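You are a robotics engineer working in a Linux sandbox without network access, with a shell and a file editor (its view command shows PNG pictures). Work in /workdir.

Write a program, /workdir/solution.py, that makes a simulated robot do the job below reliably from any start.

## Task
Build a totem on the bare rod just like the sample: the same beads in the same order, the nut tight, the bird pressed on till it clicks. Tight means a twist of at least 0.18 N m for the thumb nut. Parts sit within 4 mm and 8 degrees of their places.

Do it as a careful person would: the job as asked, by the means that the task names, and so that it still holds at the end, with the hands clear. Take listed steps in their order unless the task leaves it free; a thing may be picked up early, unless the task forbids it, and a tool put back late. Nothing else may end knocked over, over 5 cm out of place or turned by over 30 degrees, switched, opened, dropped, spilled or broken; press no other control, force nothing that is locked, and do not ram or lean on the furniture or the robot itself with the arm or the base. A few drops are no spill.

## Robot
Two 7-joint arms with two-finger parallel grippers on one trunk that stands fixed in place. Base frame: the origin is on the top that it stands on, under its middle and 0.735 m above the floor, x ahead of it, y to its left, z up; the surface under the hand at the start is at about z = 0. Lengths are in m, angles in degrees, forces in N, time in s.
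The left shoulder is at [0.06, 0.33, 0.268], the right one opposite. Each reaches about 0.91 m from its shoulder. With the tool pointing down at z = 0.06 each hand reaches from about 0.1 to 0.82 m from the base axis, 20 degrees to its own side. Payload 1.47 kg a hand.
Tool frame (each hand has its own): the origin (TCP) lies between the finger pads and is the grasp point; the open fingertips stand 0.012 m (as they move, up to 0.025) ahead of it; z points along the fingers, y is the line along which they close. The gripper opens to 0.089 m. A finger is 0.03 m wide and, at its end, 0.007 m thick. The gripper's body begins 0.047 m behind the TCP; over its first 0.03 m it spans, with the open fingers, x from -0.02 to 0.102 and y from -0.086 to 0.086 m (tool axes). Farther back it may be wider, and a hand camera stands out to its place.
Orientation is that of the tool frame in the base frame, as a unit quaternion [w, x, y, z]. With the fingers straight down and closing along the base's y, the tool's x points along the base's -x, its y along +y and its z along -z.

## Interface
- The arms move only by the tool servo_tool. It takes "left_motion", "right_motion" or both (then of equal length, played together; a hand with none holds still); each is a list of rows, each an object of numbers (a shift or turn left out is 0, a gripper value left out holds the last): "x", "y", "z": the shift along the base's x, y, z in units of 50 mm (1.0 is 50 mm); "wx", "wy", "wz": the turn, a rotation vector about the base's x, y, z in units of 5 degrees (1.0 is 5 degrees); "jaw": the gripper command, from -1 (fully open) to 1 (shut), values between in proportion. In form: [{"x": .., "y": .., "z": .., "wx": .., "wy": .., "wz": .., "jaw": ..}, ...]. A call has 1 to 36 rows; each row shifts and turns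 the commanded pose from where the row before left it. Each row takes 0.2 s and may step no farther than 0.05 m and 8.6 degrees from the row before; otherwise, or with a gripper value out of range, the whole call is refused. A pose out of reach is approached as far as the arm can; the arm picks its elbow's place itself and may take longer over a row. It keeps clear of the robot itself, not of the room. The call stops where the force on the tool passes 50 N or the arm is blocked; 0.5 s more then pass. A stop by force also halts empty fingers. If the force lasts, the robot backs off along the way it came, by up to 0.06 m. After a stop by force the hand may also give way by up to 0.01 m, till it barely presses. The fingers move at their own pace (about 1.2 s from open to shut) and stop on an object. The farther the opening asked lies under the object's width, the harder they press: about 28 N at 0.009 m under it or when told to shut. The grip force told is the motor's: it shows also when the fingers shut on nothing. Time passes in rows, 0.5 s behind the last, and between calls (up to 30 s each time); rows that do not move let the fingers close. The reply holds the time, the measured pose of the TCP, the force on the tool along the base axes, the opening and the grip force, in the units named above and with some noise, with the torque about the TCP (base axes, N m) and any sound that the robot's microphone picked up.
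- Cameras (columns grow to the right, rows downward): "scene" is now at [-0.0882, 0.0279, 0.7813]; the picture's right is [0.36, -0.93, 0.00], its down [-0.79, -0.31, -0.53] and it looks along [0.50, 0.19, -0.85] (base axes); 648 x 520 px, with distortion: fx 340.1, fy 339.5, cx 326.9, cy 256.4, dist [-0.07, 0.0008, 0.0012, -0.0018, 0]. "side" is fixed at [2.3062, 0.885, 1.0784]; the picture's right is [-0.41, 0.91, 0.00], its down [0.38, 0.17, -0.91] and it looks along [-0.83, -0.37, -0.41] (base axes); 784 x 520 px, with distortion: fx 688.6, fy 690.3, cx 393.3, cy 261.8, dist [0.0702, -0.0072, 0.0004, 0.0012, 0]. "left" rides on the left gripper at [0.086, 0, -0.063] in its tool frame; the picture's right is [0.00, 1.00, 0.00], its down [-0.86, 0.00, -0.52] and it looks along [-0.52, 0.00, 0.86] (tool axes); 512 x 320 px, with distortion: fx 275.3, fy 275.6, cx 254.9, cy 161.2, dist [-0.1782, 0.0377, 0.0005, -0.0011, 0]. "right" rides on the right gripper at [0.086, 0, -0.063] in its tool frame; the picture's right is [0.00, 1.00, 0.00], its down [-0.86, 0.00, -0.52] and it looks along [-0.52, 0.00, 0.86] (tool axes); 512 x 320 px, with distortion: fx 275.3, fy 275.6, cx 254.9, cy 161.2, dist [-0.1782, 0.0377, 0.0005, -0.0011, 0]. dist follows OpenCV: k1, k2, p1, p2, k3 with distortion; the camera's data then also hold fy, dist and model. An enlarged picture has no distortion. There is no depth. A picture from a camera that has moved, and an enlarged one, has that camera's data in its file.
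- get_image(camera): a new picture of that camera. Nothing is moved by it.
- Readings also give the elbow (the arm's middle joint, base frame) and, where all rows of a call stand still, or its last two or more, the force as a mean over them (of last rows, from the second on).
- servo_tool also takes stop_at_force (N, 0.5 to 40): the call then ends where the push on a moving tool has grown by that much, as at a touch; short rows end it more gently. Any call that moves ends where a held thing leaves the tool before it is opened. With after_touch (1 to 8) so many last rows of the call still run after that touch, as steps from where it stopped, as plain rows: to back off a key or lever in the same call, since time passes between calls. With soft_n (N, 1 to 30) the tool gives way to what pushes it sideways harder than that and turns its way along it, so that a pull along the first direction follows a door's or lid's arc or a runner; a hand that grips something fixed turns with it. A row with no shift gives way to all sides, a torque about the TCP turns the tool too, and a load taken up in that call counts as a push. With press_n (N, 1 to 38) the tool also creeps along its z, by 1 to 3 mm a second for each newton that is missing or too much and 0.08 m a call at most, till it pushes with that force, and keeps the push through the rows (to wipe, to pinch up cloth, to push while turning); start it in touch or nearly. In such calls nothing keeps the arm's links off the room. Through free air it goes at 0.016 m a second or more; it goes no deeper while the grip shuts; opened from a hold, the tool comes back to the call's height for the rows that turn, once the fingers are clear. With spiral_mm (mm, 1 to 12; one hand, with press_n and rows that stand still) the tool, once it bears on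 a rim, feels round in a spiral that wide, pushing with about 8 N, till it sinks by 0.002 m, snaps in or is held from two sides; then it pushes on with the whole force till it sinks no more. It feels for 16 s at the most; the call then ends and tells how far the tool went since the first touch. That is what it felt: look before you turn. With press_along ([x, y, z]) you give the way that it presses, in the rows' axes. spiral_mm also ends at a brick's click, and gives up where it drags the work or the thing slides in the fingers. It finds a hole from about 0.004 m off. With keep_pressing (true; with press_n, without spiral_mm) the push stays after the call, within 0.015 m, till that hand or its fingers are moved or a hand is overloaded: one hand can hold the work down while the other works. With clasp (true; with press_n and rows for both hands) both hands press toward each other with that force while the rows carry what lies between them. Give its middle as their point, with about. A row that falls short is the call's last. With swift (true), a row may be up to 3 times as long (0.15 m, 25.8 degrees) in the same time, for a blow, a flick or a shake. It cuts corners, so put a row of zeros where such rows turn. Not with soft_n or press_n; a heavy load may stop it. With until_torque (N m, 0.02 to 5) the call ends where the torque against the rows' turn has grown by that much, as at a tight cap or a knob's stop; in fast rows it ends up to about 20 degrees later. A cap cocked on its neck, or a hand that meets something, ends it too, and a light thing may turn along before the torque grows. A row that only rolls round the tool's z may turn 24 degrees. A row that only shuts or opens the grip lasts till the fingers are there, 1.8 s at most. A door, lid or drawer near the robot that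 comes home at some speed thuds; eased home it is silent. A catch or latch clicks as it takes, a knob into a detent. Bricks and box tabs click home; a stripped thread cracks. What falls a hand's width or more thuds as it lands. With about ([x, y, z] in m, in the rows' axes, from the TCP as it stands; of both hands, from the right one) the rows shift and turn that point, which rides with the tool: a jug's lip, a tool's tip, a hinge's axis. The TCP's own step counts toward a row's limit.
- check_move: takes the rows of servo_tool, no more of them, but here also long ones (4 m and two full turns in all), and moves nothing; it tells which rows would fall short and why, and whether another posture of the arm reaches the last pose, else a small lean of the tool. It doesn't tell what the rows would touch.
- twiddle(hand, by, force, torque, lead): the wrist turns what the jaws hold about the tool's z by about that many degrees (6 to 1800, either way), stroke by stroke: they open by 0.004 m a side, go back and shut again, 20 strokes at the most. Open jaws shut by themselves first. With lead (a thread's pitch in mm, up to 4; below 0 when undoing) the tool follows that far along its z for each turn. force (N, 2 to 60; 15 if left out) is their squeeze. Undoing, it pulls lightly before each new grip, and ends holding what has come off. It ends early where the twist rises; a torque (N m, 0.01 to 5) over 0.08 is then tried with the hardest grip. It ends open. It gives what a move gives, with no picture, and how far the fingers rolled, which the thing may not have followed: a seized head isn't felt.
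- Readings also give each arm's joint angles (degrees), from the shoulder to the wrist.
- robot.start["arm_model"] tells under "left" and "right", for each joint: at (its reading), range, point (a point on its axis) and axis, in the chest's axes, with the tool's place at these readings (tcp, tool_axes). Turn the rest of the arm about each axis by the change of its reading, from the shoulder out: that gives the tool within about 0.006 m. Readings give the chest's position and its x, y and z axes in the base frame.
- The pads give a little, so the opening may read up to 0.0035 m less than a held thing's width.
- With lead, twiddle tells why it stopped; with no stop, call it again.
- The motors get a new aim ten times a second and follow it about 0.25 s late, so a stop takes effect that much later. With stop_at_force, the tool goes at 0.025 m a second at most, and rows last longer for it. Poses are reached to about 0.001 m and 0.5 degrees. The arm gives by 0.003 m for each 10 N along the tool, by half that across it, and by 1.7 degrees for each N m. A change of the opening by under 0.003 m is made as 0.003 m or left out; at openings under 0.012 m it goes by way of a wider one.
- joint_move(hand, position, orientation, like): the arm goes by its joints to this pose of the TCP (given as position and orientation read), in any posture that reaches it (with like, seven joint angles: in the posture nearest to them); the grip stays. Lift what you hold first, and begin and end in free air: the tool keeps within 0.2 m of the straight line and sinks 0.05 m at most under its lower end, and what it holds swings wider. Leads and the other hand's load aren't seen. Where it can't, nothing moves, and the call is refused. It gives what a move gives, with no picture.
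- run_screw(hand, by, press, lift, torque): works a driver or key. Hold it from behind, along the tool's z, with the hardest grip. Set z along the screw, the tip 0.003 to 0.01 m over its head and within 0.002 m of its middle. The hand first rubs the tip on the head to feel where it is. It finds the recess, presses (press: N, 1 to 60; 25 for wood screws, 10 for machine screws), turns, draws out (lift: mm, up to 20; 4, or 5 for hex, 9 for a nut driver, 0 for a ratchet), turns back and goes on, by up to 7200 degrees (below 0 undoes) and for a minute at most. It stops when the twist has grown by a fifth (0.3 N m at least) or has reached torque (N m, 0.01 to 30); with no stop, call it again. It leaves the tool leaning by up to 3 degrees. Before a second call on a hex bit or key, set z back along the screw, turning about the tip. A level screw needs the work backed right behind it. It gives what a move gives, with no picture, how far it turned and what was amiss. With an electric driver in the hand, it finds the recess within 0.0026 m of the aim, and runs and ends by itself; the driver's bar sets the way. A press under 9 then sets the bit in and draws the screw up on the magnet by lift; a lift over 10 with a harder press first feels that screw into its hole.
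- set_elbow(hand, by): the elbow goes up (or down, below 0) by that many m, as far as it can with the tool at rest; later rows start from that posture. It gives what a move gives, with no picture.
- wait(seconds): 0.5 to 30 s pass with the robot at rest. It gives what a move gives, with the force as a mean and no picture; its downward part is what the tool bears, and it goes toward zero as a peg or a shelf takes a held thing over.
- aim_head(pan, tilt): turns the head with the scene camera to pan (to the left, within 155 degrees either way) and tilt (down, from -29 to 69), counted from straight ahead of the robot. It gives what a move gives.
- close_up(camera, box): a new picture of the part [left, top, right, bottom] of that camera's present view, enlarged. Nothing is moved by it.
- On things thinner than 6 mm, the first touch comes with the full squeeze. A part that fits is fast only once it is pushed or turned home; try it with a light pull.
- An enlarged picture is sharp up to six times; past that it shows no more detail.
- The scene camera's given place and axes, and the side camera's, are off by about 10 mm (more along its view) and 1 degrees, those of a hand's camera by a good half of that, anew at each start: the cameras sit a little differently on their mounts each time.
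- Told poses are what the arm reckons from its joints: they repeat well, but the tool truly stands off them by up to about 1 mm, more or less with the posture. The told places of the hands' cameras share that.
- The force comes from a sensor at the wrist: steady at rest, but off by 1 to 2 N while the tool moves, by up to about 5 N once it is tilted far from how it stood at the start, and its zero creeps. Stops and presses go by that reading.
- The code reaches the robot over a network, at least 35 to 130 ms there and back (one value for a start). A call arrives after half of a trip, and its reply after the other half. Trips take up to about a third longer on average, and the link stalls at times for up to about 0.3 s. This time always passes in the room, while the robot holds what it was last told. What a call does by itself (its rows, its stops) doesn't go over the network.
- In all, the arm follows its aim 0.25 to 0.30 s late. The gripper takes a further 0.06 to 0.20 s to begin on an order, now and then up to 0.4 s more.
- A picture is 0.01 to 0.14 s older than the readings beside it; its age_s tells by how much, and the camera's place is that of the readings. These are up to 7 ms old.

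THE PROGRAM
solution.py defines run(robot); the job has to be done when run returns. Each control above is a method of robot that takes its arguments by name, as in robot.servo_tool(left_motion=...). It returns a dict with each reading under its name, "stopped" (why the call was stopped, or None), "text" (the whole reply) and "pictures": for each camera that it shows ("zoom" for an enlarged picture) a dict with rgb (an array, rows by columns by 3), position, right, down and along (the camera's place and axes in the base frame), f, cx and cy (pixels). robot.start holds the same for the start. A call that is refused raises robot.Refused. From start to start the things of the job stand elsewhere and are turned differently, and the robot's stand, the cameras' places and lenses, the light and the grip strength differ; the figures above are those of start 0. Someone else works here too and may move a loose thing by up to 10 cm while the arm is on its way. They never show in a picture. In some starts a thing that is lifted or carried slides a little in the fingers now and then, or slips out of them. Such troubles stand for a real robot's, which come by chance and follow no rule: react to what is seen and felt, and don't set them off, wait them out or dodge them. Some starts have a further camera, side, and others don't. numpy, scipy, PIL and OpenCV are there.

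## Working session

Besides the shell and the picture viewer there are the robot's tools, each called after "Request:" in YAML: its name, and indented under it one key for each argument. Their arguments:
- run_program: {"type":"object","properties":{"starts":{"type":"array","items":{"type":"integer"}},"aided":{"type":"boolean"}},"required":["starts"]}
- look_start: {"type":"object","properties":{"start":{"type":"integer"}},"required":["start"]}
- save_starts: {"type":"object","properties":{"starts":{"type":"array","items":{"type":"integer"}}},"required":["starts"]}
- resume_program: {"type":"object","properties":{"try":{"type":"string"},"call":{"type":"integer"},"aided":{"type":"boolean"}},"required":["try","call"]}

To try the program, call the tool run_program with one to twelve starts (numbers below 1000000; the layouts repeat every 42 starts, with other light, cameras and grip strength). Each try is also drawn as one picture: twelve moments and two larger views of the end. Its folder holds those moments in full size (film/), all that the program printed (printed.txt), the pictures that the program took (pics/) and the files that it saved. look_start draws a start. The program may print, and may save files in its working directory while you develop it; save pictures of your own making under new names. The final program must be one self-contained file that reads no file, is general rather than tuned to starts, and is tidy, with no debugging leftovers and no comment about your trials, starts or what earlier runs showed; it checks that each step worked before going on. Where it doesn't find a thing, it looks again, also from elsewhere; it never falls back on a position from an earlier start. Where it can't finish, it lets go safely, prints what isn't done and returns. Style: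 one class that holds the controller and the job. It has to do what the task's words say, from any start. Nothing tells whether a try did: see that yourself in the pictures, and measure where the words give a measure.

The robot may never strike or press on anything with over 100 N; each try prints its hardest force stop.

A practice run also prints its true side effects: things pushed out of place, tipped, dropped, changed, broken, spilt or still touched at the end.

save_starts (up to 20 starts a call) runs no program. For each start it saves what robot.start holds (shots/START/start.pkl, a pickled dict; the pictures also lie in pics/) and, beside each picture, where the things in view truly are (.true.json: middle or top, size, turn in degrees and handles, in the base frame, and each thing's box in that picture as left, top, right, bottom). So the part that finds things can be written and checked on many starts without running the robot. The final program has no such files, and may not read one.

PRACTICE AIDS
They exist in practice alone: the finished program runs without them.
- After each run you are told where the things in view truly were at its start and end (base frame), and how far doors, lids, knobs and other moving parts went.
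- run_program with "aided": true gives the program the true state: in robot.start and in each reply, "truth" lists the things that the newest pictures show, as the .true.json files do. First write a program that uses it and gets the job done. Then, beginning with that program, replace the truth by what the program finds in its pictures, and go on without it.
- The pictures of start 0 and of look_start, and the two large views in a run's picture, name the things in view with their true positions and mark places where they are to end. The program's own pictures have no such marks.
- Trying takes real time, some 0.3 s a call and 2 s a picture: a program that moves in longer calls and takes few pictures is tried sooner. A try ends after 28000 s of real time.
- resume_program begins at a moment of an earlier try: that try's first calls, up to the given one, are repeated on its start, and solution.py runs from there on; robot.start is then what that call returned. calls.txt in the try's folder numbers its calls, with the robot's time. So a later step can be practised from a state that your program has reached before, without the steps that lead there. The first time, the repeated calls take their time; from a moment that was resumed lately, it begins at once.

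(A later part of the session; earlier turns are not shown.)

```bash
cd /workdir/dev; cat parts/10_head.py parts/15_kinds.py parts/20_link.py parts/30_kin.py
```

```text
"""Builds a bead totem like the sample: reads the sample, threads the beads, screws the nut tight, clicks the bird on."""
from types import SimpleNamespace as Record

import cv2
import numpy as np
from scipy.spatial.transform import Rotation


class TotemBuilder:
    """Controller and job. Lengths are in metres, joint angles in radians, directions of the tool in degrees."""

    HANDS = ("left", "right")
    UP = np.array([0.0, 0.0, 1.0])
    FULL_OPENING = 0.0888
    JOINT_EFFORT = np.array([1, 1, 1, 1, 0.7, 0.7, 0.3])
    CAMERA_PLACE, CAMERA_PITCH = np.array([0.086, 0.0, -0.063]), 31.2

    # The right arm's links with all joints at zero, from its shoulder: link, both ends, radius. The left one mirrors it.
    LINKS = (
        (0, (0, 0, -0.22), (0, 0, 0), 0.056), (0, (0, 0, 0), (0, 0.03, 0), 0.054),
        (1, (0, 0.074, 0), (0, 0.074, 0.125), 0.052), (1, (0, 0.07, 0.125), (0, 0, 0.13), 0.054),
        (1, (0, 0, 0.07), (0, 0, 0.21), 0.05),
        (2, (0, 0, 0.21), (0.0525, 0, 0.293), 0.054), (2, (0.0525, -0.04, 0.293), (0.0525, 0.005, 0.293), 0.054),
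        (3, (0.0525, -0.078, 0.293), (-0.025, -0.07, 0.365), 0.052), (3, (-0.025, -0.06, 0.365), (-0.025, 0, 0.375), 0.05),
        (3, (-0.025, 0, 0.375), (-0.025, 0, 0.5), 0.047),
        (4, (-0.025, 0, 0.5), (-0.025, -0.05, 0.58), 0.04), (4, (-0.025, -0.05, 0.58), (-0.025, -0.05, 0.636), 0.042),
        (5, (-0.025, -0.02, 0.636), (-0.025, 0.02, 0.636), 0.045), (5, (-0.025, 0.02, 0.636), (-0.101, 0, 0.636), 0.046),
        (5, (-0.101, 0, 0.625), (-0.101, 0, 0.71), 0.044),
    )
    # Balls (x, y, z, radius) in the tool frame that cover the gripper's body and its camera.
    PALM = (
        (0, 0.03, -0.075, 0.03), (0, -0.03, -0.075, 0.03), (0, 0, -0.075, 0.03), (0, 0.02, -0.11, 0.036),
        (0, -0.02, -0.11, 0.036), (0, 0, -0.15, 0.046), (-0.042, 0, -0.1, 0.027), (0.088, 0, -0.078, 0.022),
        (0.058, 0, -0.108, 0.014),
    )
    MARGINS = np.array([0.006, 0.006, 0.012, 0.012, 0.012, 0.012, 0.008, 0.003])
    # The head's mast: foot, top and radius.
    MAST = (((0, 0, 0), (0.02, 0, 0.1), 0.06), ((0.04, 0, 0.1), (-0.09, 0.02, 0.62), 0.04),
            ((-0.09, 0.02, 0.62), (-0.09, 0.02, 0.8), 0.06))

    BASE_SIDE, BASE_TOP, ROD_TOP, TOTEM_TOP = 0.128, 0.045, 0.288, 0.328
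    NUT_TRAVEL, BIRD_FOOT = 0.007, 0.278

    # Turned things: colours (brass may glare) and outline as (radius, height) in mm from the foot up.
    TURNED = {
        "ball": ("teal", ((12.3, 0), (16.6, 3), (19.7, 7), (22.1, 11.5), (23.3, 16), (23.7, 20))),
        "saucer": ("yellow", ((13, 0), (19.5, 1.6), (25.5, 4), (27.7, 7.5), (27.8, 9))),
        "melon": ("red", ((14.1, 0), (19.5, 4), (21.9, 10), (22.6, 18))),
        "drum": ("grey", ((16.8, 0), (19.2, 0.8), (20.2, 3), (20.3, 15))),
        "diamond": ("blue", ((13.3, 0), (23.2, 10), (25.3, 13), (25.4, 15))),
        "berry": ("orange", ((11.8, 0), (14.2, 3), (16.8, 7.5), (17.7, 13.5))),
        "barrel": ("blue", ((12.9, 0), (17.4, 12), (18.2, 23))),
        "bell": ("green", ((23.3, 0), (25, 1.5), (25.4, 7), (24.1, 16), (21.6, 24), (17.3, 31), (12.5, 34))),
        "cone": ("yellow", ((20, 0), (23.4, 2), (23.8, 6), (11.4, 31))),
        "nut": ("yellow grey", ((8.6, 0), (8.6, 4.2), (13.3, 4.2), (14.9, 5.5), (15, 12.8), (13.9, 14))),
    }
    FASTENERS = ("nut", "bird")
    ONE_WAY_UP = ("bell", "cone", "nut", "bird")
    # Each colour is a stretch in the plane of log(red / green) and log(blue / green).
    COLOURS = {
        "wood": ((0.18, -0.3), (0.33, -0.55)), "grey": ((0, 0), (0.06, -0.12)), "teal": ((-0.25, -0.1), (-1.3, -0.1)),
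        "green": ((-0.25, -0.4), (-0.8, -0.75)), "blue": ((-0.1, 0.25), (-0.7, 0.8)), "pink": ((0.3, 0.12), (0.7, 0.25)),
        "red": ((0.6, -0.12), (1.4, -0.35)), "orange": ((0.52, -0.62), (0.8, -1.3)), "yellow": ((0.12, -0.65), (0.35, -1.7)),
    }
    WOOD, GREY = 0, 1
    WOOD_TINT = np.exp([0.215, 0, -0.36])
    GOOD_MATCH = 0.4
    # How far a fit may move a thing: along x, y, z and about x, y, z.
    RESTING = np.array([0.02, 0.02, 0.0001, 0.001, 0.001, 0.3])
    LEANING = np.array([0.02, 0.02, 0.002, 0.3, 0.3, 0.3])
    THREADED = np.array([0.002, 0.002, 0.003, 0.02, 0.02, 0.3])
    UPRIGHT_ROD = np.array([0.004, 0.004, 0.003, 0.015, 0.015, 0.001])
    MOUNTED = np.array([0.001, 0.001, 0.002, 0.0017, 0.0017, 0.0017])
    SLIDING = np.array([0.0003, 0.0003, 0.01, 0.05, 0.05, 0.05])

    def __init__(self, robot):
        self.robot = robot
        self.state = robot.start
        self.arms = {hand: self.load_arm(hand) for hand in self.HANDS}
        self.dice = np.random.default_rng(0)
        self.kinds = self.catalogue()
        self.mounts = {hand: np.zeros(6) for hand in self.HANDS}
        self.balance = {}
        self.things = {}
        self.held = dict.fromkeys(self.HANDS)
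        self.table = [arm.point[0] for arm in self.arms.values()]
        self.astray = np.array([0.4, 0.2, 0.0])
        self.taken_at = None
        self.threaded = []
        self.topmost = None
        self.snapped = False

    # ------------------------------------------------------------------ readings and moves

    @staticmethod
    def require(condition, trouble):
        if not condition:
            raise RuntimeError(trouble)

    def pose(self, hand):
        w, x, y, z = self.state[hand + "_orientation"]
        return np.array(self.state[hand + "_position"]), Rotation.from_quat([x, y, z, w]).as_matrix()

    def joints(self, hand):
        return np.radians(self.state[hand + "_joint angles"])

    def opening(self, hand):
        return self.state[hand + "_opening"]

    def force(self, hand):
        return np.array(self.state[hand + "_wrist_force"])

    def torque(self, hand):
        return np.array(self.state[hand + "_ft_torque"])

    def holds(self, hand):
        return self.opening(hand) > 0.015 and self.state[hand + "_grasp_force"] > 6

    def command(self, control, **arguments):
        """Runs one of the robot's controls, keeps its readings and listens for the bird's click."""
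        self.state = getattr(self.robot, control)(**arguments)
        self.snapped |= any(line.startswith("heard") and "snap" in line for line in self.state["text"].splitlines())
        return self.state

    def servo(self, hand, rows, **options):
        return self.command("servo_tool", **{hand + "_motion": rows}, **options)

    def shift(self, hand, by, spin=(0, 0, 0), step=0.03, **options):
        """Moves the tool straight by a shift and a rotation vector. False if the move was stopped."""
        by, spin = np.asarray(by, float), np.degrees(spin)
        count = int(max(np.linalg.norm(by) / step, np.linalg.norm(spin) / 8)) + 1
        row = dict(zip(("x", "y", "z", "wx", "wy", "wz"), map(float, np.r_[by / 0.05, spin / 5] / count)))
        return not any(self.servo(hand, [row] * min(36, count - done), **options)["stopped"]
                       for done in range(0, count, 36))

    def move(self, hand, p, R=None, **options):
        """Moves the tool straight to a pose. False if the move was stopped."""
        at, axes = self.pose(hand)
        return self.shift(hand, p - at, self.spin(axes, axes if R is None else R), **options)

    def grip(self, hand, opening):
        self.servo(hand, [{"jaw": float(np.clip(1 - 2 * opening / self.FULL_OPENING, -1, 1))}])

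    def travel(self, hand, way):
        """Passes through the postures, in legs short enough that the joints move evenly."""
        for goal in way:
            start = self.joints(hand)
            legs = int((np.abs(goal - start) / [0.6, 0.6, 0.6, 0.6, 0.8, 0.8, 2.0]).max()) + 1
            q = np.linspace(start, goal, legs + 1)[1:]
            for posture, p, R in zip(q, *self.forward(hand, q)[:2]):
                reply = self.command("joint_move", hand=hand, position=p.tolist(), like=np.degrees(posture).tolist(),
                                     orientation=np.roll(Rotation.from_matrix(R).as_quat(), 1).tolist())
                self.require(not reply["stopped"], reply["stopped"])

    # ------------------------------------------------------------------ kinematics

    @staticmethod
    def turn(axis, degrees):
        """Rotation matrix (or a stack of them) about one coordinate axis."""
        angle = np.radians(np.asarray(degrees, float))
        return Rotation.from_rotvec(angle[..., None] * np.eye(3)["xyz".index(axis)]).as_matrix()

    @staticmethod
    def spin(before, after):
        """Rotation vector (or a stack of them) that turns one set of axes into another."""
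        E = after @ np.swapaxes(before, -1, -2)
        sine = (E[..., [2, 0, 1], [1, 2, 0]] - E[..., [1, 2, 0], [2, 0, 1]]) / 2
        size = np.linalg.norm(sine, axis=-1, keepdims=True) + 1e-12
        return sine / size * np.arctan2(size, (np.trace(E, axis1=-2, axis2=-1)[..., None] - 1) / 2)

    def facing(self, yaw, tilt=0.0):
        """Tool axes with the fingers down, leaning by tilt toward the heading yaw; the camera looks that way."""
        return self.turn("z", yaw) @ self.turn("y", 180 - np.asarray(tilt, float))

    @staticmethod
    def balls_along(capsules):
        """Rows of (x, y, z, radius) that fill the given capsules."""
        return np.vstack([np.linspace((*a, r), (*b, r), 2 + int(np.linalg.norm(np.subtract(a, b)) / r))
                          for a, b, r in capsules])

    def load_arm(self, hand):
        """The arm's model, turned back to the posture with all joints at zero."""
        model = self.robot.start["arm_model"][hand]
        chest = np.array(self.state["chest position"])
        axis = np.array(model["axis"]) / np.linalg.norm(model["axis"], axis=1, keepdims=True)
        told = Record(point=np.array(model["point"]) + chest, axis=axis)
        R, t = (part[0] for part in self.chain(told, -np.radians([model["at"]])))
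        arm = Record(point=np.einsum("jab,jb->ja", R, told.point) + t, axis=np.einsum("jab,jb->ja", R, axis),
                     tcp=R[6] @ (model["tcp"] + chest) + t[6], tool=R[6] @ np.transpose(model["tool_axes"]),
                     range=np.radians(model["range"]))
        groups = [self.balls_along([capsule[1:]]) for capsule in self.LINKS]
        arm.link = np.concatenate([[capsule[0]] * len(group) for capsule, group in zip(self.LINKS, groups)])
        arm.balls = np.vstack(groups) * [1, np.sign(arm.axis[0, 2]), 1, 1] + [*arm.point[0], 0]
        return arm

    @staticmethod
    def chain(arm, q):
        """Rotation and shift of each link for a stack of postures."""
        R, t = np.empty((len(q), 7, 3, 3)), np.empty((len(q), 7, 3))
        last_R, last_t = np.eye(3), np.zeros(3)
        for j in range(7):
            K = np.cross(np.eye(3), arm.axis[j])
            step = np.eye(3) + np.sin(q[:, j, None, None]) * K + (1 - np.cos(q[:, j, None, None])) * (K @ K)
            t[:, j] = last_t = last_t + (last_R @ (arm.point[j] - step @ arm.point[j])[..., None])[..., 0]
            R[:, j] = last_R = last_R @ step
        return R, t

    def forward(self, hand, q):
        """Tool position, tool axes and Jacobian for a stack of postures."""
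        arm = self.arms[hand]
        R, t = self.chain(arm, q)
        p = R[:, 6] @ arm.tcp + t[:, 6]
        axis = (R @ arm.axis[..., None])[..., 0]
        lever = p[:, None] - (R @ arm.point[..., None])[..., 0] - t
        return p, R[:, 6] @ arm.tool, np.concatenate([np.cross(axis, lever), axis], axis=2).transpose(0, 2, 1)

    def newton(self, hand, q, p, R, damping, fixed_swivel=False):
        """One least-motion step toward the poses, as the robot's own servo takes it; also the error before it."""
        at, axes, J = self.forward(hand, q)
        error = np.hstack([p - at, self.spin(axes, R)])
        if fixed_swivel:
            J[:, :, 2] = 0
        Jt = J.transpose(0, 2, 1)
        step = (Jt @ np.linalg.solve(J @ Jt + damping * np.eye(6), error[..., None]))[..., 0]
        return q + step / np.maximum(1, np.abs(step).max(axis=1, keepdims=True) / 0.5), np.linalg.norm(error, axis=1)

    def slack(self, hand, q):
        """Degrees left before a joint nears its end or the arm is stretched."""
        low, high = self.arms[hand].range.T
        to_end = np.degrees(np.minimum(q - low, high - q)).min(axis=-1)
        return np.minimum(to_end - 14, np.degrees(q[..., 3]) - 32)

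    def postures(self, hand, p, R):
        """Postures with all sorts of elbow places that reach the poses, and the index of the pose of each."""
        arm = self.arms[hand]
        side = np.sign(arm.axis[0, 2])
        seeds = np.radians([[-swivel / 2, 25, swivel, 100, wrist, 70, 0] for swivel in (-110, -70, -35, 0, 35, 70, 110)
                            for wrist in (-40, 40)] + [[150 * s, -25, -150 * s, 100, 0, 70, 0] for s in (-1, 1)])
        index = np.repeat(np.arange(len(p)), len(seeds) + 1)
        p, R = p[index], R[index]
        q = np.tile(np.vstack([seeds, self.joints(hand)]), (len(index) // (len(seeds) + 1), 1))
        reach = p - 0.25 * R[:, :, 2] - arm.point[0]
        aimed = np.arange(len(q)) % (len(seeds) + 1) < len(seeds)
        q[:, 0] += aimed * side * np.arctan2(reach[:, 1], reach[:, 0])
        twist = self.forward(hand, q)[1].transpose(0, 2, 1) @ R
        q[:, 6] += side * np.arctan2(twist[:, 1, 0] - twist[:, 0, 1], twist[:, 0, 0] + twist[:, 1, 1])
        for damping in [1e-2] * 8 + [1e-3] * 6 + [1e-5] * 6:
            q, error = self.newton(hand, q, p, R, damping, fixed_swivel=True)
        q = (q + np.pi) % (2 * np.pi) - np.pi
        good = (error < 1e-3) & (self.slack(hand, q) > 0)
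        _, first = np.unique(np.c_[index, np.round(q * 4)][good], axis=0, return_index=True)
        return q[good][first], index[good][first]

    def follow(self, hand, q, p, R):
        """Postures along straight tool moves from q to the poses, and which of the moves the arm can make."""
        p0, R0, _ = self.forward(hand, q)
        spin = self.spin(R0, R)
        steps = int(max(np.linalg.norm(p - p0, axis=1).max() / 0.02, np.linalg.norm(spin, axis=1).max() / 0.12)) + 1
        path, able = [q], np.ones(len(q), bool)
        for share in np.linspace(0, 1, steps + 1)[1:]:
            aim = p0 + share * (p - p0), Rotation.from_rotvec(share * spin).as_matrix() @ R0
            for _ in range(3):
                q, error = self.newton(hand, q, *aim, 1e-6)
            able &= (error < 1e-3) & (np.abs(q - path[-1]).max(axis=1) < 0.3)
            path.append(q)
        return np.stack(path, axis=1), able

    # ------------------------------------------------------------------ clearance

    @staticmethod
    def fingertip(opening):
        """How far the fingertips stand ahead of the TCP at this opening."""
        return 0.055 * np.sqrt(1 - (opening / 0.112 - 0.148) ** 2) - 0.030

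    def hand_balls(self, opening, load):
        """Balls in the tool frame for the gripper and its load, and their links (6: palm, 7: fingers and load)."""
        tip, half = self.fingertip(opening), opening / 2
        fine = [(x, side * (half + 0.004), tip - back, 0.007)
                for side in (-1, 1) for x in (-0.01, 0.01) for back in (0.006, 0.02, 0.034)]
        fine += [(0, side * y, tip - back, 0.015)
                 for side in (-1, 1) for y, back in ((half + 0.013, 0.055), (0.04 + 0.38 * opening, 0.078))]
        if load:
            fine.append((*load.position, load.kind.reach))
        return np.array(fine + list(self.PALM)), np.repeat([7, 6], [len(fine), len(self.PALM)])

    def body(self, hand, q, opening=None, load=None):
        """Centres and radii of the balls that cover an arm in a stack of postures, and their links."""
        arm = self.arms[hand]
        tool, tool_link = self.hand_balls(opening or self.opening(hand), load)
        link = np.r_[arm.link, tool_link]
        rest = np.vstack([arm.balls[:, :3], tool[:, :3] @ arm.tool.T + arm.tcp])
        R, t = self.chain(arm, q)
        centres = np.empty((len(q), len(link), 3))
        for j in range(7):
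            mine = np.minimum(link, 6) == j
            centres[:, mine] = rest[mine] @ R[:, j].transpose(0, 2, 1) + t[:, j, None]
        return centres, np.r_[arm.balls[:, 3], tool[:, 3]], link

    def columns(self):
        """What stands on the table, as upright cylinders (name, x, y, radius, top)."""
        for name, thing in self.things.items():
            x, y, z = thing.position
            if name not in ("stand", "sample"):
                yield name, x, y, thing.kind.reach, z + (thing.kind.cloud @ thing.axes[2]).max()
                continue
            yield "base", x, y, 0.067, self.BASE_TOP
            for corner in ((1, 1), (1, -1), (-1, 1), (-1, -1)):
                yield "base", *(thing.position + 0.043 * thing.axes @ (*corner, 0))[:2], 0.031, self.BASE_TOP
            if name == "sample" or "bird" in self.threaded:
                yield name, x, y, 0.03, self.TOTEM_TOP
            else:
                yield name, x, y, 0.006, self.ROD_TOP - 0.007
                yield name, x, y, 0.028, self.stack_top()

    @staticmethod
    def ball_gaps(centres, radii, others, other_radii):
        """Gap from each ball to the nearest of the other balls."""
        square = ((centres ** 2).sum(-1)[..., None] + (others ** 2).sum(-1)[..., None, :]
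                  - 2 * centres @ np.swapaxes(others, -1, -2))
        return (np.sqrt(np.maximum(square, 0)) - other_radii).min(axis=-1) - radii

    def room_on_table(self, centres, radii, link, work=None, floor=0.0):
        """Gap from each ball to the table, or a floor above it, and what stands there. The fingers may touch the work."""
        x, y, z = np.moveaxis(centres, -1, 0)
        if not {"stand", "sample"} <= self.things.keys():
            floor = self.TOTEM_TOP
        room = np.where((link < 2) | ((link == 7) & (floor == 0)), 1, z - radii - floor)
        for name, cx, cy, radius, top in self.columns():
            out, above = np.hypot(x - cx, y - cy) - radius, z - top
            gap = np.where((out > 0) & (above > 0), np.hypot(out, above), np.maximum(out, above)) - radii
            room = np.minimum(room, gap + ((link == 7) & (name == work or (name, work) == ("base", "stand"))))
        return room

    def clearance(self, hand, q, opening=None, load=None, **table):
        """Room to spare for each ball of the arm in each posture, beyond its margin."""
        shape = q.shape[:-1]
        centres, radii, link = self.body(hand, q.reshape(-1, 7), opening, load)
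        room = self.room_on_table(centres, radii, link, **table)
        other = self.other(hand)
        others, other_radii, _ = self.body(other, self.joints(other)[None], load=self.held[other])
        robot = np.vstack([np.c_[others[0], other_radii + 0.02], self.balls_along(self.MAST)])
        robot = robot[robot[:, 3] > 0.03]
        room = np.minimum(room, self.ball_gaps(centres, radii, robot[:, :3], robot[:, 3]))
        for far, near in ((link > 5, link < 4), ((link == 4) | (link == 5), link < 2)):
            room[:, far] = np.minimum(room[:, far], self.ball_gaps(centres[:, far], radii[far], centres[:, near], radii[near]))
        # The room beyond the table is unseen, so the arms stay near their bases and the work.
        known = np.array([*(arm.point[0, :2] for arm in self.arms.values()), (0.45, -0.1), (0.45, 0.25),
                          *(thing.position[:2] for thing in self.things.values())])
        room = np.minimum(room, 0.42 - 2 * radii - self.ball_gaps(centres[..., :2], radii, known, 0))
        return np.where(link == 0, 1, room - self.MARGINS[link]).reshape(*shape, -1)

    # ------------------------------------------------------------------ planning

    def route(self, hand, goal):
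        """Postures to pass on a free way to the goal with the joints moving evenly, or None."""
        start = self.joints(hand)

        def room(q):
            return self.clearance(hand, q, load=self.held[hand], floor=0.05)

        need = np.minimum(0.02, room(np.array([start, goal])).min(axis=0) - 0.002)

        def free(a, b):
            steps = int(np.abs(a - b).max() / 0.05) + 2
            return all((room(np.linspace(a, b, steps)[first::4]) >= need).all() for first in range(min(4, steps)))

        if free(start, goal):
            return [goal]
        ends = np.array([start, goal])
        p, R, _ = self.forward(hand, ends)
        raised = [self.follow(hand, ends, p + [0, 0, rise], R)[0][:, -1] for rise in (0.08, 0.16, 0.24, 0.32)]
        share = self.dice.uniform(0, 1, (600, 1))
        vias = start + share * (goal - start) + self.dice.normal(size=(600, 7)) * self.dice.uniform(0.1, 0.6, (600, 1))
        vias = np.vstack([*raised, vias])
        vias = vias[(self.slack(hand, vias) > -6) & (room(vias) >= np.maximum(need, 0.01)).all(axis=1)]
        detour = sum(np.linalg.norm((vias - end) * self.JOINT_EFFORT, axis=1) for end in ends)
        first, second = [], []
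        for via in vias[np.argsort(detour)[:120]]:
            out, on = free(start, via), free(via, goal)
            if out and on:
                return [via, goal]
            if out or on:
                (first if out else second).append(via)
        pairs = sorted(((a, b) for a in first for b in second), key=lambda pair: np.linalg.norm(pair[0] - pair[1]))
        return next(([a, b, goal] for a, b in pairs[:120] if free(a, b)), None)

    def options(self, hand, poses, cost, opening=None, load=None, **table):
        """Ways to take the tool straight through the poses, a list of (positions, axes) with a row for each choice.

        Yields the index of a choice and the posture that it starts from, the better ones first.
        """
        balls, link = self.hand_balls(opening or self.opening(hand), load)
        centres = np.array([p[:, None] + balls[:, :3] @ R.transpose(0, 2, 1) for p, R in poses])
        fits = (self.room_on_table(centres, balls[:, 3], link, **table) > self.MARGINS[link]).all(axis=(0, 2))
        for level in np.unique(cost[fits] // 2):
            choices = np.flatnonzero(fits & (cost // 2 == level))
            q, index = self.postures(hand, poses[-1][0][choices], poses[-1][1][choices])
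            index, path, able = choices[index], q[:, None], True
            room, slack = np.full((2, len(q)), np.inf)
            for pose in [None, *poses[-2::-1]]:
                if not len(q):
                    break
                if pose:
                    path, able = self.follow(hand, q, pose[0][index], pose[1][index])
                room = np.minimum(room, self.clearance(hand, path[:, ::-2], opening, load, **table).min(axis=(1, 2)))
                slack, q = np.minimum(slack, self.slack(hand, path).min(axis=1)), path[:, -1]
                effort = np.linalg.norm((q - self.joints(hand)) * self.JOINT_EFFORT, axis=1)
                price = cost[index] + 0.4 * effort + 80 * np.maximum(0.02 - room, 0) + 0.06 * np.maximum(12 - slack, 0)
                keep = np.argsort(price)
                keep = keep[(able & (room > 0) & (slack > 0))[keep]][:120]
                q, index, room, slack = q[keep], index[keep], room[keep], slack[keep]
            yield from zip(index[:5], q)

    def feasible(self, hand, poses, cost, **setting):
        return next(self.options(hand, poses, cost, **setting), None) is not None

    def go(self, hand, poses, cost, **setting):
        """Takes a hand to the start of the best way through the poses (see options). Gives the choice, or None."""
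        for index, q in self.options(hand, poses, cost, **setting):
            way = self.route(hand, q)
            if way:
                self.travel(hand, way)
                return index
        return None

    def other(self, hand):
        return self.HANDS[hand == "left"]

    def park(self, hand):
        """Folds an arm up beside its shoulder, turned away from the work. True if it was moved."""
        shoulder = self.arms[hand].point[0]
        heading, out = (grid.ravel() for grid in np.meshgrid(np.arange(-15, 100, 15.0), (0.25, 0.3)))
        yaw = heading * np.sign(shoulder[1])
        p = self.turn("z", yaw)[:, :, 0] * out[:, None] + [*shoulder[:2], 0.42]
        if np.linalg.norm(p - self.pose(hand)[0], axis=1).min() < 0.01:
            return False
        return self.go(hand, [(p, self.facing(yaw + 180))], np.abs(heading - 60) / 20) is not None

    def watch(self, hand, target, distances, pitches, yaws=range(0, 360, 20)):
        """Points a hand's camera at the target, preferring the first distance and pitch (from straight down)."""
        distance, pitch, yaw = (grid.ravel() for grid in np.meshgrid(distances, pitches, yaws))
        R = self.facing(yaw, pitch - self.CAMERA_PITCH)
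        p = target - distance[:, None] * self.facing(yaw, pitch)[:, :, 2] - R @ self.CAMERA_PLACE
        cost = np.abs(distance - distances[0]) * 20 + np.abs(pitch - pitches[0]) / 10
        return self.go(hand, [(p, R)], cost, floor=0.06) is not None
```

```bash
cd /workdir/dev; cat parts/35_shapes.py parts/40_sight.py
```

```text
    # ------------------------------------------------------------------ shapes

    @staticmethod
    def lathe(outline, sides=32):
        """Points on the body that an outline of (radius, height) sweeps around z."""
        angle = np.linspace(0, 2 * np.pi, sides, endpoint=False)
        return np.vstack([np.c_[r * np.cos(angle), r * np.sin(angle), np.full(sides, z)] for r, z in outline])

    def catalogue(self):
        """Each kind of thing as a union of convex point clouds, with z along its hole or rod.

        ends are the circles (radius, height) that close the hole or the rod. Loose things are centred on their middle.
        """
        def loose(name, colour, parts, hole, ends=(-1, 1), grip=(0, 0, 0)):
            height = np.ptp(np.vstack(parts)[:, 2]) / 1000
            parts = [part / 1000 - [0, 0, height / 2] for part in parts]
            cloud = np.vstack(parts)
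            return Record(name=name, colours=[list(self.COLOURS).index(word) for word in colour.split()], parts=parts,
                          ends=[(hole, end * height / 2) for end in ends], cloud=cloud, heart=np.zeros(3),
                          grip=np.array(grip), height=height, reach=np.hypot(*cloud.T[:2]).max())

        kinds = []
        for name, (colour, outline) in self.TURNED.items():
            if name not in self.ONE_WAY_UP:
                outline += tuple((r, 2 * outline[-1][1] - z) for r, z in outline[-2::-1])
            pieces, hole = ((outline[:2], outline[2:]), 0.0041) if name == "nut" else ((outline,), 0.00475)
            kinds.append(loose(name, colour, [self.lathe(piece) for piece in pieces], hole))
        ball = self.lathe([(np.sin(a), np.cos(a)) for a in np.linspace(0, np.pi, 13)], 24)
        tail = np.array([(-19.6, 5.6, 26.3), (-16.2, 5.6, 31.3), (-33, 7, 38.5), (-32.2, 7, 39.7)])
        kinds.append(loose("bird", "pink", [
            self.lathe(((10, 0), (10, 9.8), (7.8, 17))), ball * (19.8, 11.8, 12) @ self.turn("y", 9.6) + (-0.9, 0, 25.3),
            ball * 8.2 + (15, 0, 39.5), np.vstack([tail, tail * (1, -1, 1)])], 0.004, ends=(-1,), grip=(-0.002, 0, 0.012)))
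        corners = np.array([(x, y, z) for x in (-1, 1) for y in (-1, 1) for z in (-1, 1)])
        half = np.array([self.BASE_SIDE, self.BASE_SIDE, self.BASE_TOP]) / 2
        block = np.vstack([corners * (half - 0.0027 * (1 - face)) + [0, 0, half[2]] for face in np.eye(3)])
        rod = self.lathe([(0.0039, self.BASE_TOP), (0.0037, self.ROD_TOP - 0.0007), (0.0032, self.ROD_TOP)], 16)
        tip = [(0.0032, self.ROD_TOP)]
        for name, parts, ends in (("sample", [block], []), ("stand", [block, rod], tip), ("rod", [rod], tip)):
            kinds.append(Record(name=name, colours=[self.GREY], parts=parts, ends=ends, heart=self.BASE_TOP * self.UP))
        return {kind.name: kind for kind in kinds}

    # ------------------------------------------------------------------ pictures

    def colour_gap(self, rgb, colour):
        """How far the hue and saturation of each pixel are from the colour with this number."""
        log = np.log(rgb + 6)
        near, far = (complex(*end) for end in list(self.COLOURS.values())[colour])
        along = (log[..., 0] - log[..., 1] + 1j * (log[..., 2] - log[..., 1]) - near) / (far - near)
        return np.abs(along - along.real.clip(0, 1)) * abs(far - near)

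    def develop(self, hand, picture):
        """A hand camera's picture, freed of distortion and colour cast, with a colour label for each pixel (-1: none)."""
        lens = np.array([[picture["f"], 0, picture["cx"]], [0, picture["fy"], picture["cy"]], [0, 0, 1]])
        size = (np.array(picture["rgb"].shape[1::-1]) * 1.2).astype(int)
        pinhole = np.array([[picture["f"], 0, size[0] / 2], [0, picture["f"], size[1] / 2], [0, 0, 1]])
        maps = cv2.initUndistortRectifyMap(lens, np.array(picture["dist"]), None, pinhole, size.tolist(), cv2.CV_32FC1)
        rgb = cv2.remap(picture["rgb"], *maps, cv2.INTER_CUBIC, borderMode=cv2.BORDER_REPLICATE).astype(np.float32)
        rgb = cv2.GaussianBlur(rgb, (0, 0), 0.6)
        inside = cv2.erode(cv2.remap(np.ones(picture["rgb"].shape[:2], np.uint8), *maps, cv2.INTER_NEAREST), None) > 0
        if hand not in self.balance:
            wood = rgb[inside & (np.abs(np.log((rgb + 6) / (rgb[..., 1:2] + 6) / self.WOOD_TINT)) < 0.13).all(axis=2)]
            tint = np.median(np.vstack([(wood + 6) / (wood[:, 1:2] + 6), self.WOOD_TINT]), axis=0)
            self.balance[hand] = (self.WOOD_TINT / tint).astype(np.float32)
        rgb *= self.balance[hand]
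        label = np.where(inside, np.argmin([self.colour_gap(rgb, colour) for colour in range(len(self.COLOURS))], axis=0), -1)
        axes = Rotation.from_matrix(np.transpose([picture[key] for key in ("right", "down", "along")])).as_matrix()
        robot, loads = [self.balls_along(self.MAST)], {}
        for arm in self.HANDS:
            centres, radii, link = self.body(arm, self.joints(arm)[None])
            robot.append(np.c_[centres[0], radii][(link != 6) | (arm != hand)])
            if self.held[arm]:
                loads[self.held[arm].kind.name] = np.r_[self.carried(arm).position, self.held[arm].kind.reach]
        return Record(hand=hand, rgb=rgb, label=label.astype(np.int8), f=picture["f"], centre=size / 2,
                      position=np.array(picture["position"]), axes=axes, robot=np.vstack(robot), loads=loads)

    def look(self, hand):
        return self.develop(hand, self.robot.get_image(camera=hand)["pictures"][hand])

    def camera(self, view):
        """The camera's place and axes, corrected for how it sits on its mount."""
        mount = self.mounts[view.hand]
        return view.position + view.axes @ mount[:3], view.axes @ cv2.Rodrigues(mount[3:])[0]

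    def project(self, view, points):
        origin, axes = self.camera(view)
        local = (points - origin) @ axes
        return view.centre + view.f * local[..., :2] / np.maximum(local[..., 2:], 0.01)

    def ground(self, view, pixel, height):
        """The point at this height that a pixel shows."""
        origin, axes = self.camera(view)
        ray = axes @ np.r_[(pixel - view.centre) / view.f, 1]
        return origin + ray * (origin[2] - height) / max(-ray[2], 0.01)

    def labels(self, view, points):
        """The colour label that the picture has at each point, -1 where it is outside."""
        u, v = np.moveaxis(np.round(self.project(view, points)).astype(int), -1, 0)
        rows, columns = view.label.shape
        return np.where((u >= 0) & (u < columns) & (v >= 0) & (v < rows), view.label[v % rows, u % columns], -1)

    @staticmethod
    def hidden(origin, points, balls):
        """Which points cannot be seen from the origin for the balls."""
        rays, centres = points - origin, balls[:, :3] - origin
        length = np.linalg.norm(rays, axis=1, keepdims=True)
        along = rays / length @ centres.T
        nearest = along.clip(0, length)
        return ((centres ** 2).sum(axis=1) - nearest * (2 * along - nearest) < balls[:, 3] ** 2).any(axis=1)

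    def visible(self, view, points, name=None):
        """Which points of the named thing are in the picture, and not behind the robot, its load or a tower."""
        origin = self.camera(view)[0]
        balls = [view.robot] + [ball for load, ball in view.loads.items() if load != name]
        seen = (self.labels(view, points) >= 0) & ~self.hidden(origin, points, np.vstack(balls))
        for tower, top in (("sample", self.TOTEM_TOP), ("stand", self.stack_top())):
            if tower not in self.things:
                continue
            foot, axes = self.things[tower].position, self.things[tower].axes
            if tower != name:
                box = np.array([[-1, -1, 0], [1, 1, 1]]) * [self.BASE_SIDE / 2, self.BASE_SIDE / 2, self.BASE_TOP - 0.002]
                crossings = (box - (origin - foot) @ axes)[:, None] / ((points - origin) @ axes + 1e-12)
                seen &= crossings.min(axis=0).max(axis=1) > crossings.max(axis=0).min(axis=1).clip(max=1)
            if top > self.BASE_TOP:
                beads = self.balls_along([(foot + [0, 0, self.BASE_TOP + 0.02], foot + [0, 0, top - 0.01], 0.028)])
                beads[beads[:, 2] > self.ROD_TOP, 3] = 0.042
                seen &= (points[:, 2] > top) | ~self.hidden(origin, points, beads)
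        return seen

    # ------------------------------------------------------------------ fitting shapes to pictures

    def outline(self, view, thing):
        """Visible points on a thing's silhouette and on the rim of its hole, their normals in the picture, and which are the rim's."""
        kind, origin = thing.kind, self.camera(view)[0]
        clouds = [thing.position + part @ thing.axes.T for part in kind.parts]
        solids = len(clouds)
        for radius, height in kind.ends:
            toward = (origin - thing.position) @ thing.axes - [0, 0, height]
            if toward[2] * np.sign(height) > 0.25 * np.linalg.norm(toward):
                clouds.append(thing.position + self.lathe([(radius, height)]) @ thing.axes.T)
        rings = []
        for cloud in clouds:
            pixels = self.project(view, cloud)
            order = cv2.convexHull(pixels.astype(np.float32), returnPoints=False).ravel()
            order = np.r_[order, order[0]]
            sides = np.diff(pixels[order], axis=0)
            lengths = np.linalg.norm(sides, axis=1) + 1e-9
            rings.append((cloud[order], pixels[order[:-1]], sides[:, ::-1] * [1, -1] / lengths[:, None], lengths))
        found = []
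        for index, (corners, _, normals, lengths) in enumerate(rings):
            run = np.r_[0, np.cumsum(lengths)]
            at = np.linspace(0, run[-1], int(np.clip(run[-1] / 2, 12, 160)), endpoint=False)
            side = np.searchsorted(run, at, "right") - 1
            share = ((at - run[side]) / lengths[side])[:, None]
            depth = np.linalg.norm(corners - origin, axis=1, keepdims=True)
            share = share * depth[side] / (share * depth[side] + (1 - share) * depth[side + 1])
            points = corners[side] + share * (corners[side + 1] - corners[side])
            pixels, free = self.project(view, points), np.ones(len(at), bool)
            for other, (_, starts, outward, _) in enumerate(rings[:solids]):
                if index != other and index < solids:
                    free &= (pixels @ outward.T - (starts * outward).sum(axis=1)).max(axis=1) > 1.5
            found.append((points[free], normals[side][free], np.full(free.sum(), index >= solids)))
        points, normals, rim = map(np.concatenate, zip(*found))
        seen = self.visible(view, points, kind.name)
        return points[seen], normals[seen], rim[seen]

    def edges(self, view, thing, span):
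        """Searches across the expected outline, span pixels either way, for the thing's edges in the picture."""
        points, normals, rim = self.outline(view, thing)
        if len(points) < 6:
            return None
        steps = np.arange(-span - 2.5, span + 2.6, 0.5)
        across = (self.project(view, points)[:, None] + steps[:, None] * normals[:, None]).astype(np.float32)
        rgb = cv2.remap(view.rgb, across, None, cv2.INTER_LINEAR, borderMode=cv2.BORDER_REPLICATE)
        gap = np.min([self.colour_gap(rgb, colour) for colour in thing.kind.colours], axis=0)
        gap[rim] = 0.3 * np.log(rgb[rim].sum(axis=2) + 20)
        change = np.linalg.norm(rgb[:, 6:-4] - rgb[:, 4:-6], axis=2)
        agreement = ((gap[:, 10:] + gap[:, 8:-2] - gap[:, :-10] - gap[:, 2:-8]) / 0.25).clip(0.15, 1)
        if thing.kind.name in ("stand", "rod"):
            agreement[points[:, 2] > 2 * self.BASE_TOP] = 1
        steps = steps[5:-5]
        best = np.argmax(change * agreement * np.exp(-0.5 * (steps / span) ** 2), axis=1).clip(1, len(steps) - 2)
        rows = np.arange(len(points))
        low, peak, high = (change[rows, best + k] for k in (-1, 0, 1))
        offset = steps[best] + (0.25 * (high - low) / np.maximum(2 * peak - low - high, 1e-6)).clip(-0.5, 0.5)
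        contrast = np.linalg.norm(rgb[rows, best + 8] - rgb[rows, best + 2], axis=1) / (rgb[rows, best + 5].mean(axis=1) + 20)
        weight = (contrast / 0.18).clip(0, 1) * np.sqrt(agreement[rows, best])
        return Record(points=points, normals=normals, rim=rim, offset=offset, weight=weight)

    def adjust(self, things, views, spans, mounts=False):
        """Shifts and turns the things, and on request the cameras' mounts, till their outlines meet the pictures' edges.

        A thing's leeway tells how far it may be off, and spans how many pixels each round searches.
        """
        count = len(things)
        mount_leeway = self.MOUNTED if mounts else np.full(6, 1e-9)
        stiffness = np.diag(np.concatenate([thing.leeway for thing in things] + [mount_leeway] * 2) ** -2.0)
        moved = np.r_[np.zeros(6 * count), *(self.mounts[hand] * mounts for hand in self.HANDS)]
        for span in spans:
            rows, offsets, weights = [], [], []
            for view in views:
                origin, axes = self.camera(view)
                column = 6 * (count + self.HANDS.index(view.hand))
                for index, thing in enumerate(things):
                    edge = self.edges(view, thing, span)
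                    if edge:
                        local = (edge.points - origin) @ axes
                        pull = np.c_[edge.normals, -(edge.normals * local[:, :2]).sum(axis=1) / local[:, 2]] * view.f / local[:, 2:]
                        row = np.zeros((len(local), len(moved)))
                        row[:, 6 * index:6 * index + 6] = np.c_[pull @ axes.T, np.cross(edge.points - thing.position, pull @ axes.T)]
                        row[:, column:column + 6] = -np.c_[pull, np.cross(local, pull)]
                        # Blur makes a whole outline look a little wider or narrower, so its size counts for little.
                        mean = 0.93 * np.outer(~edge.rim, edge.weight * ~edge.rim) / (edge.weight @ ~edge.rim + 1e-6)
                        rows.append(row - mean @ row)
                        offsets.append(edge.offset - mean @ edge.offset)
                        weights.append(edge.weight)
            if not rows:
                return
            J, offset, weight = map(np.concatenate, (rows, offsets, weights))
            step = np.zeros(len(moved))
            for scale in (span, span / 2, span / 4, span / 4):
                trusted = J.T * weight / (1 + ((offset - J @ step) / scale) ** 2) ** 2
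                step = np.linalg.solve(trusted @ J + stiffness, trusted @ offset - stiffness @ moved)
            moved += step
            for thing, change in zip(things, step.reshape(-1, 6)):
                thing.position = thing.position + change[:3]
                thing.axes = cv2.Rodrigues(change[3:])[0] @ thing.axes
            if mounts:
                self.mounts = dict(zip(self.HANDS, moved[-12:].reshape(2, 6).copy()))

    def match(self, thing, views, blur=1.2):
        """How well the pictures bear out a thing's outline, colour and open hole, from 0 to 1; 0 if they do not show it."""
        outline, hole = [0] * 5, [0.3] * 2
        for view in views:
            within = blur * max(1, 0.0009 * view.f / np.linalg.norm(thing.position - view.position))
            edge = self.edges(view, thing, 2 * within)
            if edge and (~edge.rim).sum() > 8:
                met = edge.weight / (1 + (edge.offset / within) ** 4)
                inner = 0.7 * edge.points + 0.3 * (thing.position + thing.kind.heart @ thing.axes.T)
                coloured = np.isin(self.labels(view, inner[~edge.rim]), thing.kind.colours).mean()
                outline += list(met[~edge.rim] * min(1, 0.3 + coloured + (thing.kind.name == "rod")))
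                hole += list(met[edge.rim])
        open_hole = thing.kind.name in self.TURNED and thing.leeway is not self.THREADED
        return np.mean(outline) * (0.2 + 0.8 * np.mean(hole) if open_hole else 0.9)

    def best_fit(self, guesses, views, keep=3, spans=(6, 4, 2.5, 2, 2)):
        """Fits the most promising of the guesses at a thing's pose. Gives the best one, with its match as score."""
        if len(guesses) > keep:
            guesses = sorted(guesses, key=lambda guess: -self.match(guess, views, blur=3))[:keep]
        for guess in guesses:
            self.adjust([guess], views, spans)
            guess.score = self.match(guess, views)
        return max(guesses, key=lambda guess: guess.score)

    # ------------------------------------------------------------------ finding things

    def grey_blocks(self, views):
        """The things on the table that look most like a totem's base."""
        cell = 0.005
        x, y = np.meshgrid(np.arange(0, 0.95, cell), np.arange(-0.5, 0.85, cell), indexing="ij")
        grid = np.c_[x.ravel(), y.ravel(), np.full(x.size, self.BASE_TOP)]
        seen = np.array([self.visible(view, grid) for view in views])
        grey = np.array([self.labels(view, grid) == self.GREY for view in views]) & seen
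        seen, grey = (votes.sum(axis=0).reshape(x.shape).astype(np.float32) for votes in (seen, grey))
        radius = np.hypot(*np.mgrid[-26:27, -26:27]) * cell

        def share(patch):
            patch = (patch / patch.sum()).astype(np.float32)
            return cv2.filter2D(grey, -1, patch) / (cv2.filter2D(seen, -1, patch) + 0.05)

        response = (share(radius < 0.06) - share((radius > 0.095) & (radius < 0.13))).ravel()
        blocks = []
        while response.max() > 0.25 and len(blocks) < 8:
            foot, greyness = grid[response.argmax()] * [1, 1, 0], response.max()
            response[np.linalg.norm(grid[:, :2] - foot[:2], axis=1) < 0.11] = 0
            guesses = [self.thing("sample", foot, self.turn("z", yaw)) for yaw in range(0, 90, 15)]
            for guess in guesses:
                self.adjust([guess], views, (12, 8))
            blocks.append(self.best_fit(guesses, views))
            blocks[-1].greyness = greyness
        return [block for block in blocks if block.score > 0.3 and self.on_table(block.position)]

    def colourful(self, block, views):
        """The share of the height above a block at which the pictures show colour."""
        shares = []
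        for shift in np.mgrid[-1:2, -1:2, :1].reshape(3, -1).T * 0.012:
            rod = block.position + shift + np.outer(np.arange(0.07, 0.32, 0.005), self.UP)
            labels = np.concatenate([self.labels(view, rod)[self.visible(view, rod)] for view in views])
            shares.append((labels > self.GREY).sum() / (len(labels) + 5))
        return max(shares)

    def find_towers(self, views):
        """Notes where the stand is, and the sample if that is not known yet. True if both are known then."""
        blocks = self.grey_blocks(views)
        if "sample" not in self.things:
            evidence = [block.score * self.colourful(block, views) for block in blocks]
            if max(evidence, default=0) < 0.5 / len(views) ** 0.6:
                return False
            self.things["sample"] = blocks[np.argmax(evidence)]
        stands = [self.best_fit([self.thing("stand", block.position, block.axes)], views) for block in blocks
                  if block.greyness > 0.7 and np.linalg.norm(block.position - self.things["sample"].position) > 0.1]
        stand = max(stands, key=lambda stand: stand.score, default=None)
        if stand is None or stand.score < 0.37:
            return False
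        self.things["stand"] = stand
        return True

    def spots(self, views, kind):
        """Patches of a kind's colour and about its size over the table, as (view, pixel), the largest of each place."""
        found = []
        for view in views:
            mask = view.label == kind.colours[0]
            if kind.colours[0] == self.GREY:
                mask &= view.rgb[..., 2] > 1.15 * np.median(view.rgb[view.label == self.WOOD, 2])
            mask = cv2.morphologyEx(mask.astype(np.uint8), cv2.MORPH_OPEN, np.ones((3, 3), np.uint8))
            _, _, stats, middles = cv2.connectedComponentsWithStats(mask)
            for area, pixel in zip(stats[1:, cv2.CC_STAT_AREA], middles[1:]):
                point = self.ground(view, pixel, 0.016)
                full = np.pi * (view.f * kind.reach / ((point - view.position) @ view.axes[:, 2])) ** 2
                if 0.15 < area / full < 2.5 and self.on_table(point) and self.visible(view, point[None])[0]:
                    found.append((area, point, view, pixel))
        spots = []
        for _, point, view, pixel in sorted(found, key=lambda spot: -spot[0]):
            if all(np.linalg.norm(point - spot[0]) > 0.006 for spot in spots):
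                spots.append((point, view, pixel))
        return [spot[1:] for spot in spots]

    @staticmethod
    def on_table(point):
        return -0.1 < point[0] < 0.92 and -0.5 < point[1] < 0.8

    def rest_poses(self, name, tumbled):
        """Axes and leeway for each way in which a thing lies as laid out, or in which it may lie after a fall."""
        bird = name == "bird"
        poses = [(83, roll, self.RESTING) for roll in (8.5, 171.5)] if bird else [(0, 0, self.RESTING)]
        if tumbled:
            one_way = name in self.ONE_WAY_UP
            poses += [(180 * (not bird), 0, self.RESTING)] * one_way
            poses += [(tilt, roll, self.LEANING) for tilt in (30, 55, 75, 90, 105, 125, 150)[:7 if one_way else 4]
                      for roll in ((0, 90, 180, 270) if bird else (0,))]
        return [(self.turn("z", yaw) @ self.turn("x", tilt) @ self.turn("z", roll), leeway)
                for tilt, roll, leeway in poses for yaw in (range(0, 360, 20) if bird or tilt % 180 else (0,))]

    def support(self, point):
        """The height of what lies under a point: the stand's base or the table."""
        stand = self.things["stand"]
        return self.BASE_TOP * (np.abs((point - stand.position) @ stand.axes)[:2].max() < self.BASE_SIDE / 2)

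    def identify(self, names, views, tumbled=False):
        """Looks for the named loose things in the pictures and notes their poses. Gives the names of those not found."""
        fits = []
        for name in names:
            for view, pixel in self.spots(views, self.kinds[name]):
                for level in {0, self.support(self.ground(view, pixel, self.BASE_TOP + 0.016)) * tumbled}:
                    guesses = [self.thing(name, self.ground(view, pixel, level - (self.kinds[name].cloud @ axes[2]).min()), axes, leeway)
                               for axes, leeway in self.rest_poses(name, tumbled)]
                    if not self.taken(guesses[0].position, names) and self.support(guesses[0].position) == level:
                        fits.append(self.best_fit(guesses, views, min(len(guesses) // 5 + 1, 12), (10, 6, 4, 2.5, 2)))
        missing = list(names)
        for fit in sorted(fits, key=lambda fit: -fit.score):
            if fit.score > self.GOOD_MATCH and fit.kind.name in missing and not self.taken(fit.position, missing):
                self.things[fit.kind.name] = fit
                missing.remove(fit.kind.name)
        return missing

    def taken(self, point, ignored):
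        """Whether another known thing is at this place."""
        return any(np.linalg.norm((point - thing.position)[:2]) < 0.02 for name, thing in self.things.items() if name not in ignored)

    def read_totem(self, tower, view):
        """The names of the beads on a tower's rod, from the bottom up: the stack that best explains a side view."""
        foot, origin = self.things[tower].position, self.camera(view)[0]

        def agreement(stack):
            painted = np.full(view.label.shape, -2, np.int8)
            for kind, middle in sorted(stack, key=lambda bead: -np.linalg.norm(bead[1] - origin)):
                hull = cv2.convexHull(np.round(16 * self.project(view, middle + kind.cloud)).astype(np.int32))
                cv2.fillConvexPoly(painted, hull, kind.colours[0], shift=4)
            return np.count_nonzero(painted == view.label), np.count_nonzero(painted >= 0)

        def grown(stack, level):
            right, painted = agreement(stack)
            best = right - 0.4 * painted, [kind.name for kind, _ in stack]
            for kind in [self.kinds[name] for name in self.TURNED if name not in best[1] + ["nut"]]:
                bead = kind, foot + (level + kind.height / 2) * self.UP
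                if level + kind.height < self.ROD_TOP and np.dot(agreement([bead]), (1, -0.12)) > 0:
                    best = max(best, grown(stack + [bead], level + kind.height))
            return best

        return max(grown([], self.BASE_TOP + error) for error in (-0.004, 0, 0.004))[1]

    def stack_top(self, names=None):
        """The height up to which the named things, or those threaded so far, cover a rod."""
        return self.BASE_TOP + sum(self.kinds[name].height for name in (self.threaded if names is None else names))

    def thing(self, name, position, axes, leeway=RESTING):
        return Record(kind=self.kinds[name], position=position, axes=axes, leeway=leeway)

    def carried(self, hand):
        """What a hand holds, as a thing in the base frame."""
        p, R = self.pose(hand)
        load = self.held[hand]
        return self.thing(load.kind.name, p + R @ load.position, R @ load.axes, self.SLIDING)
```

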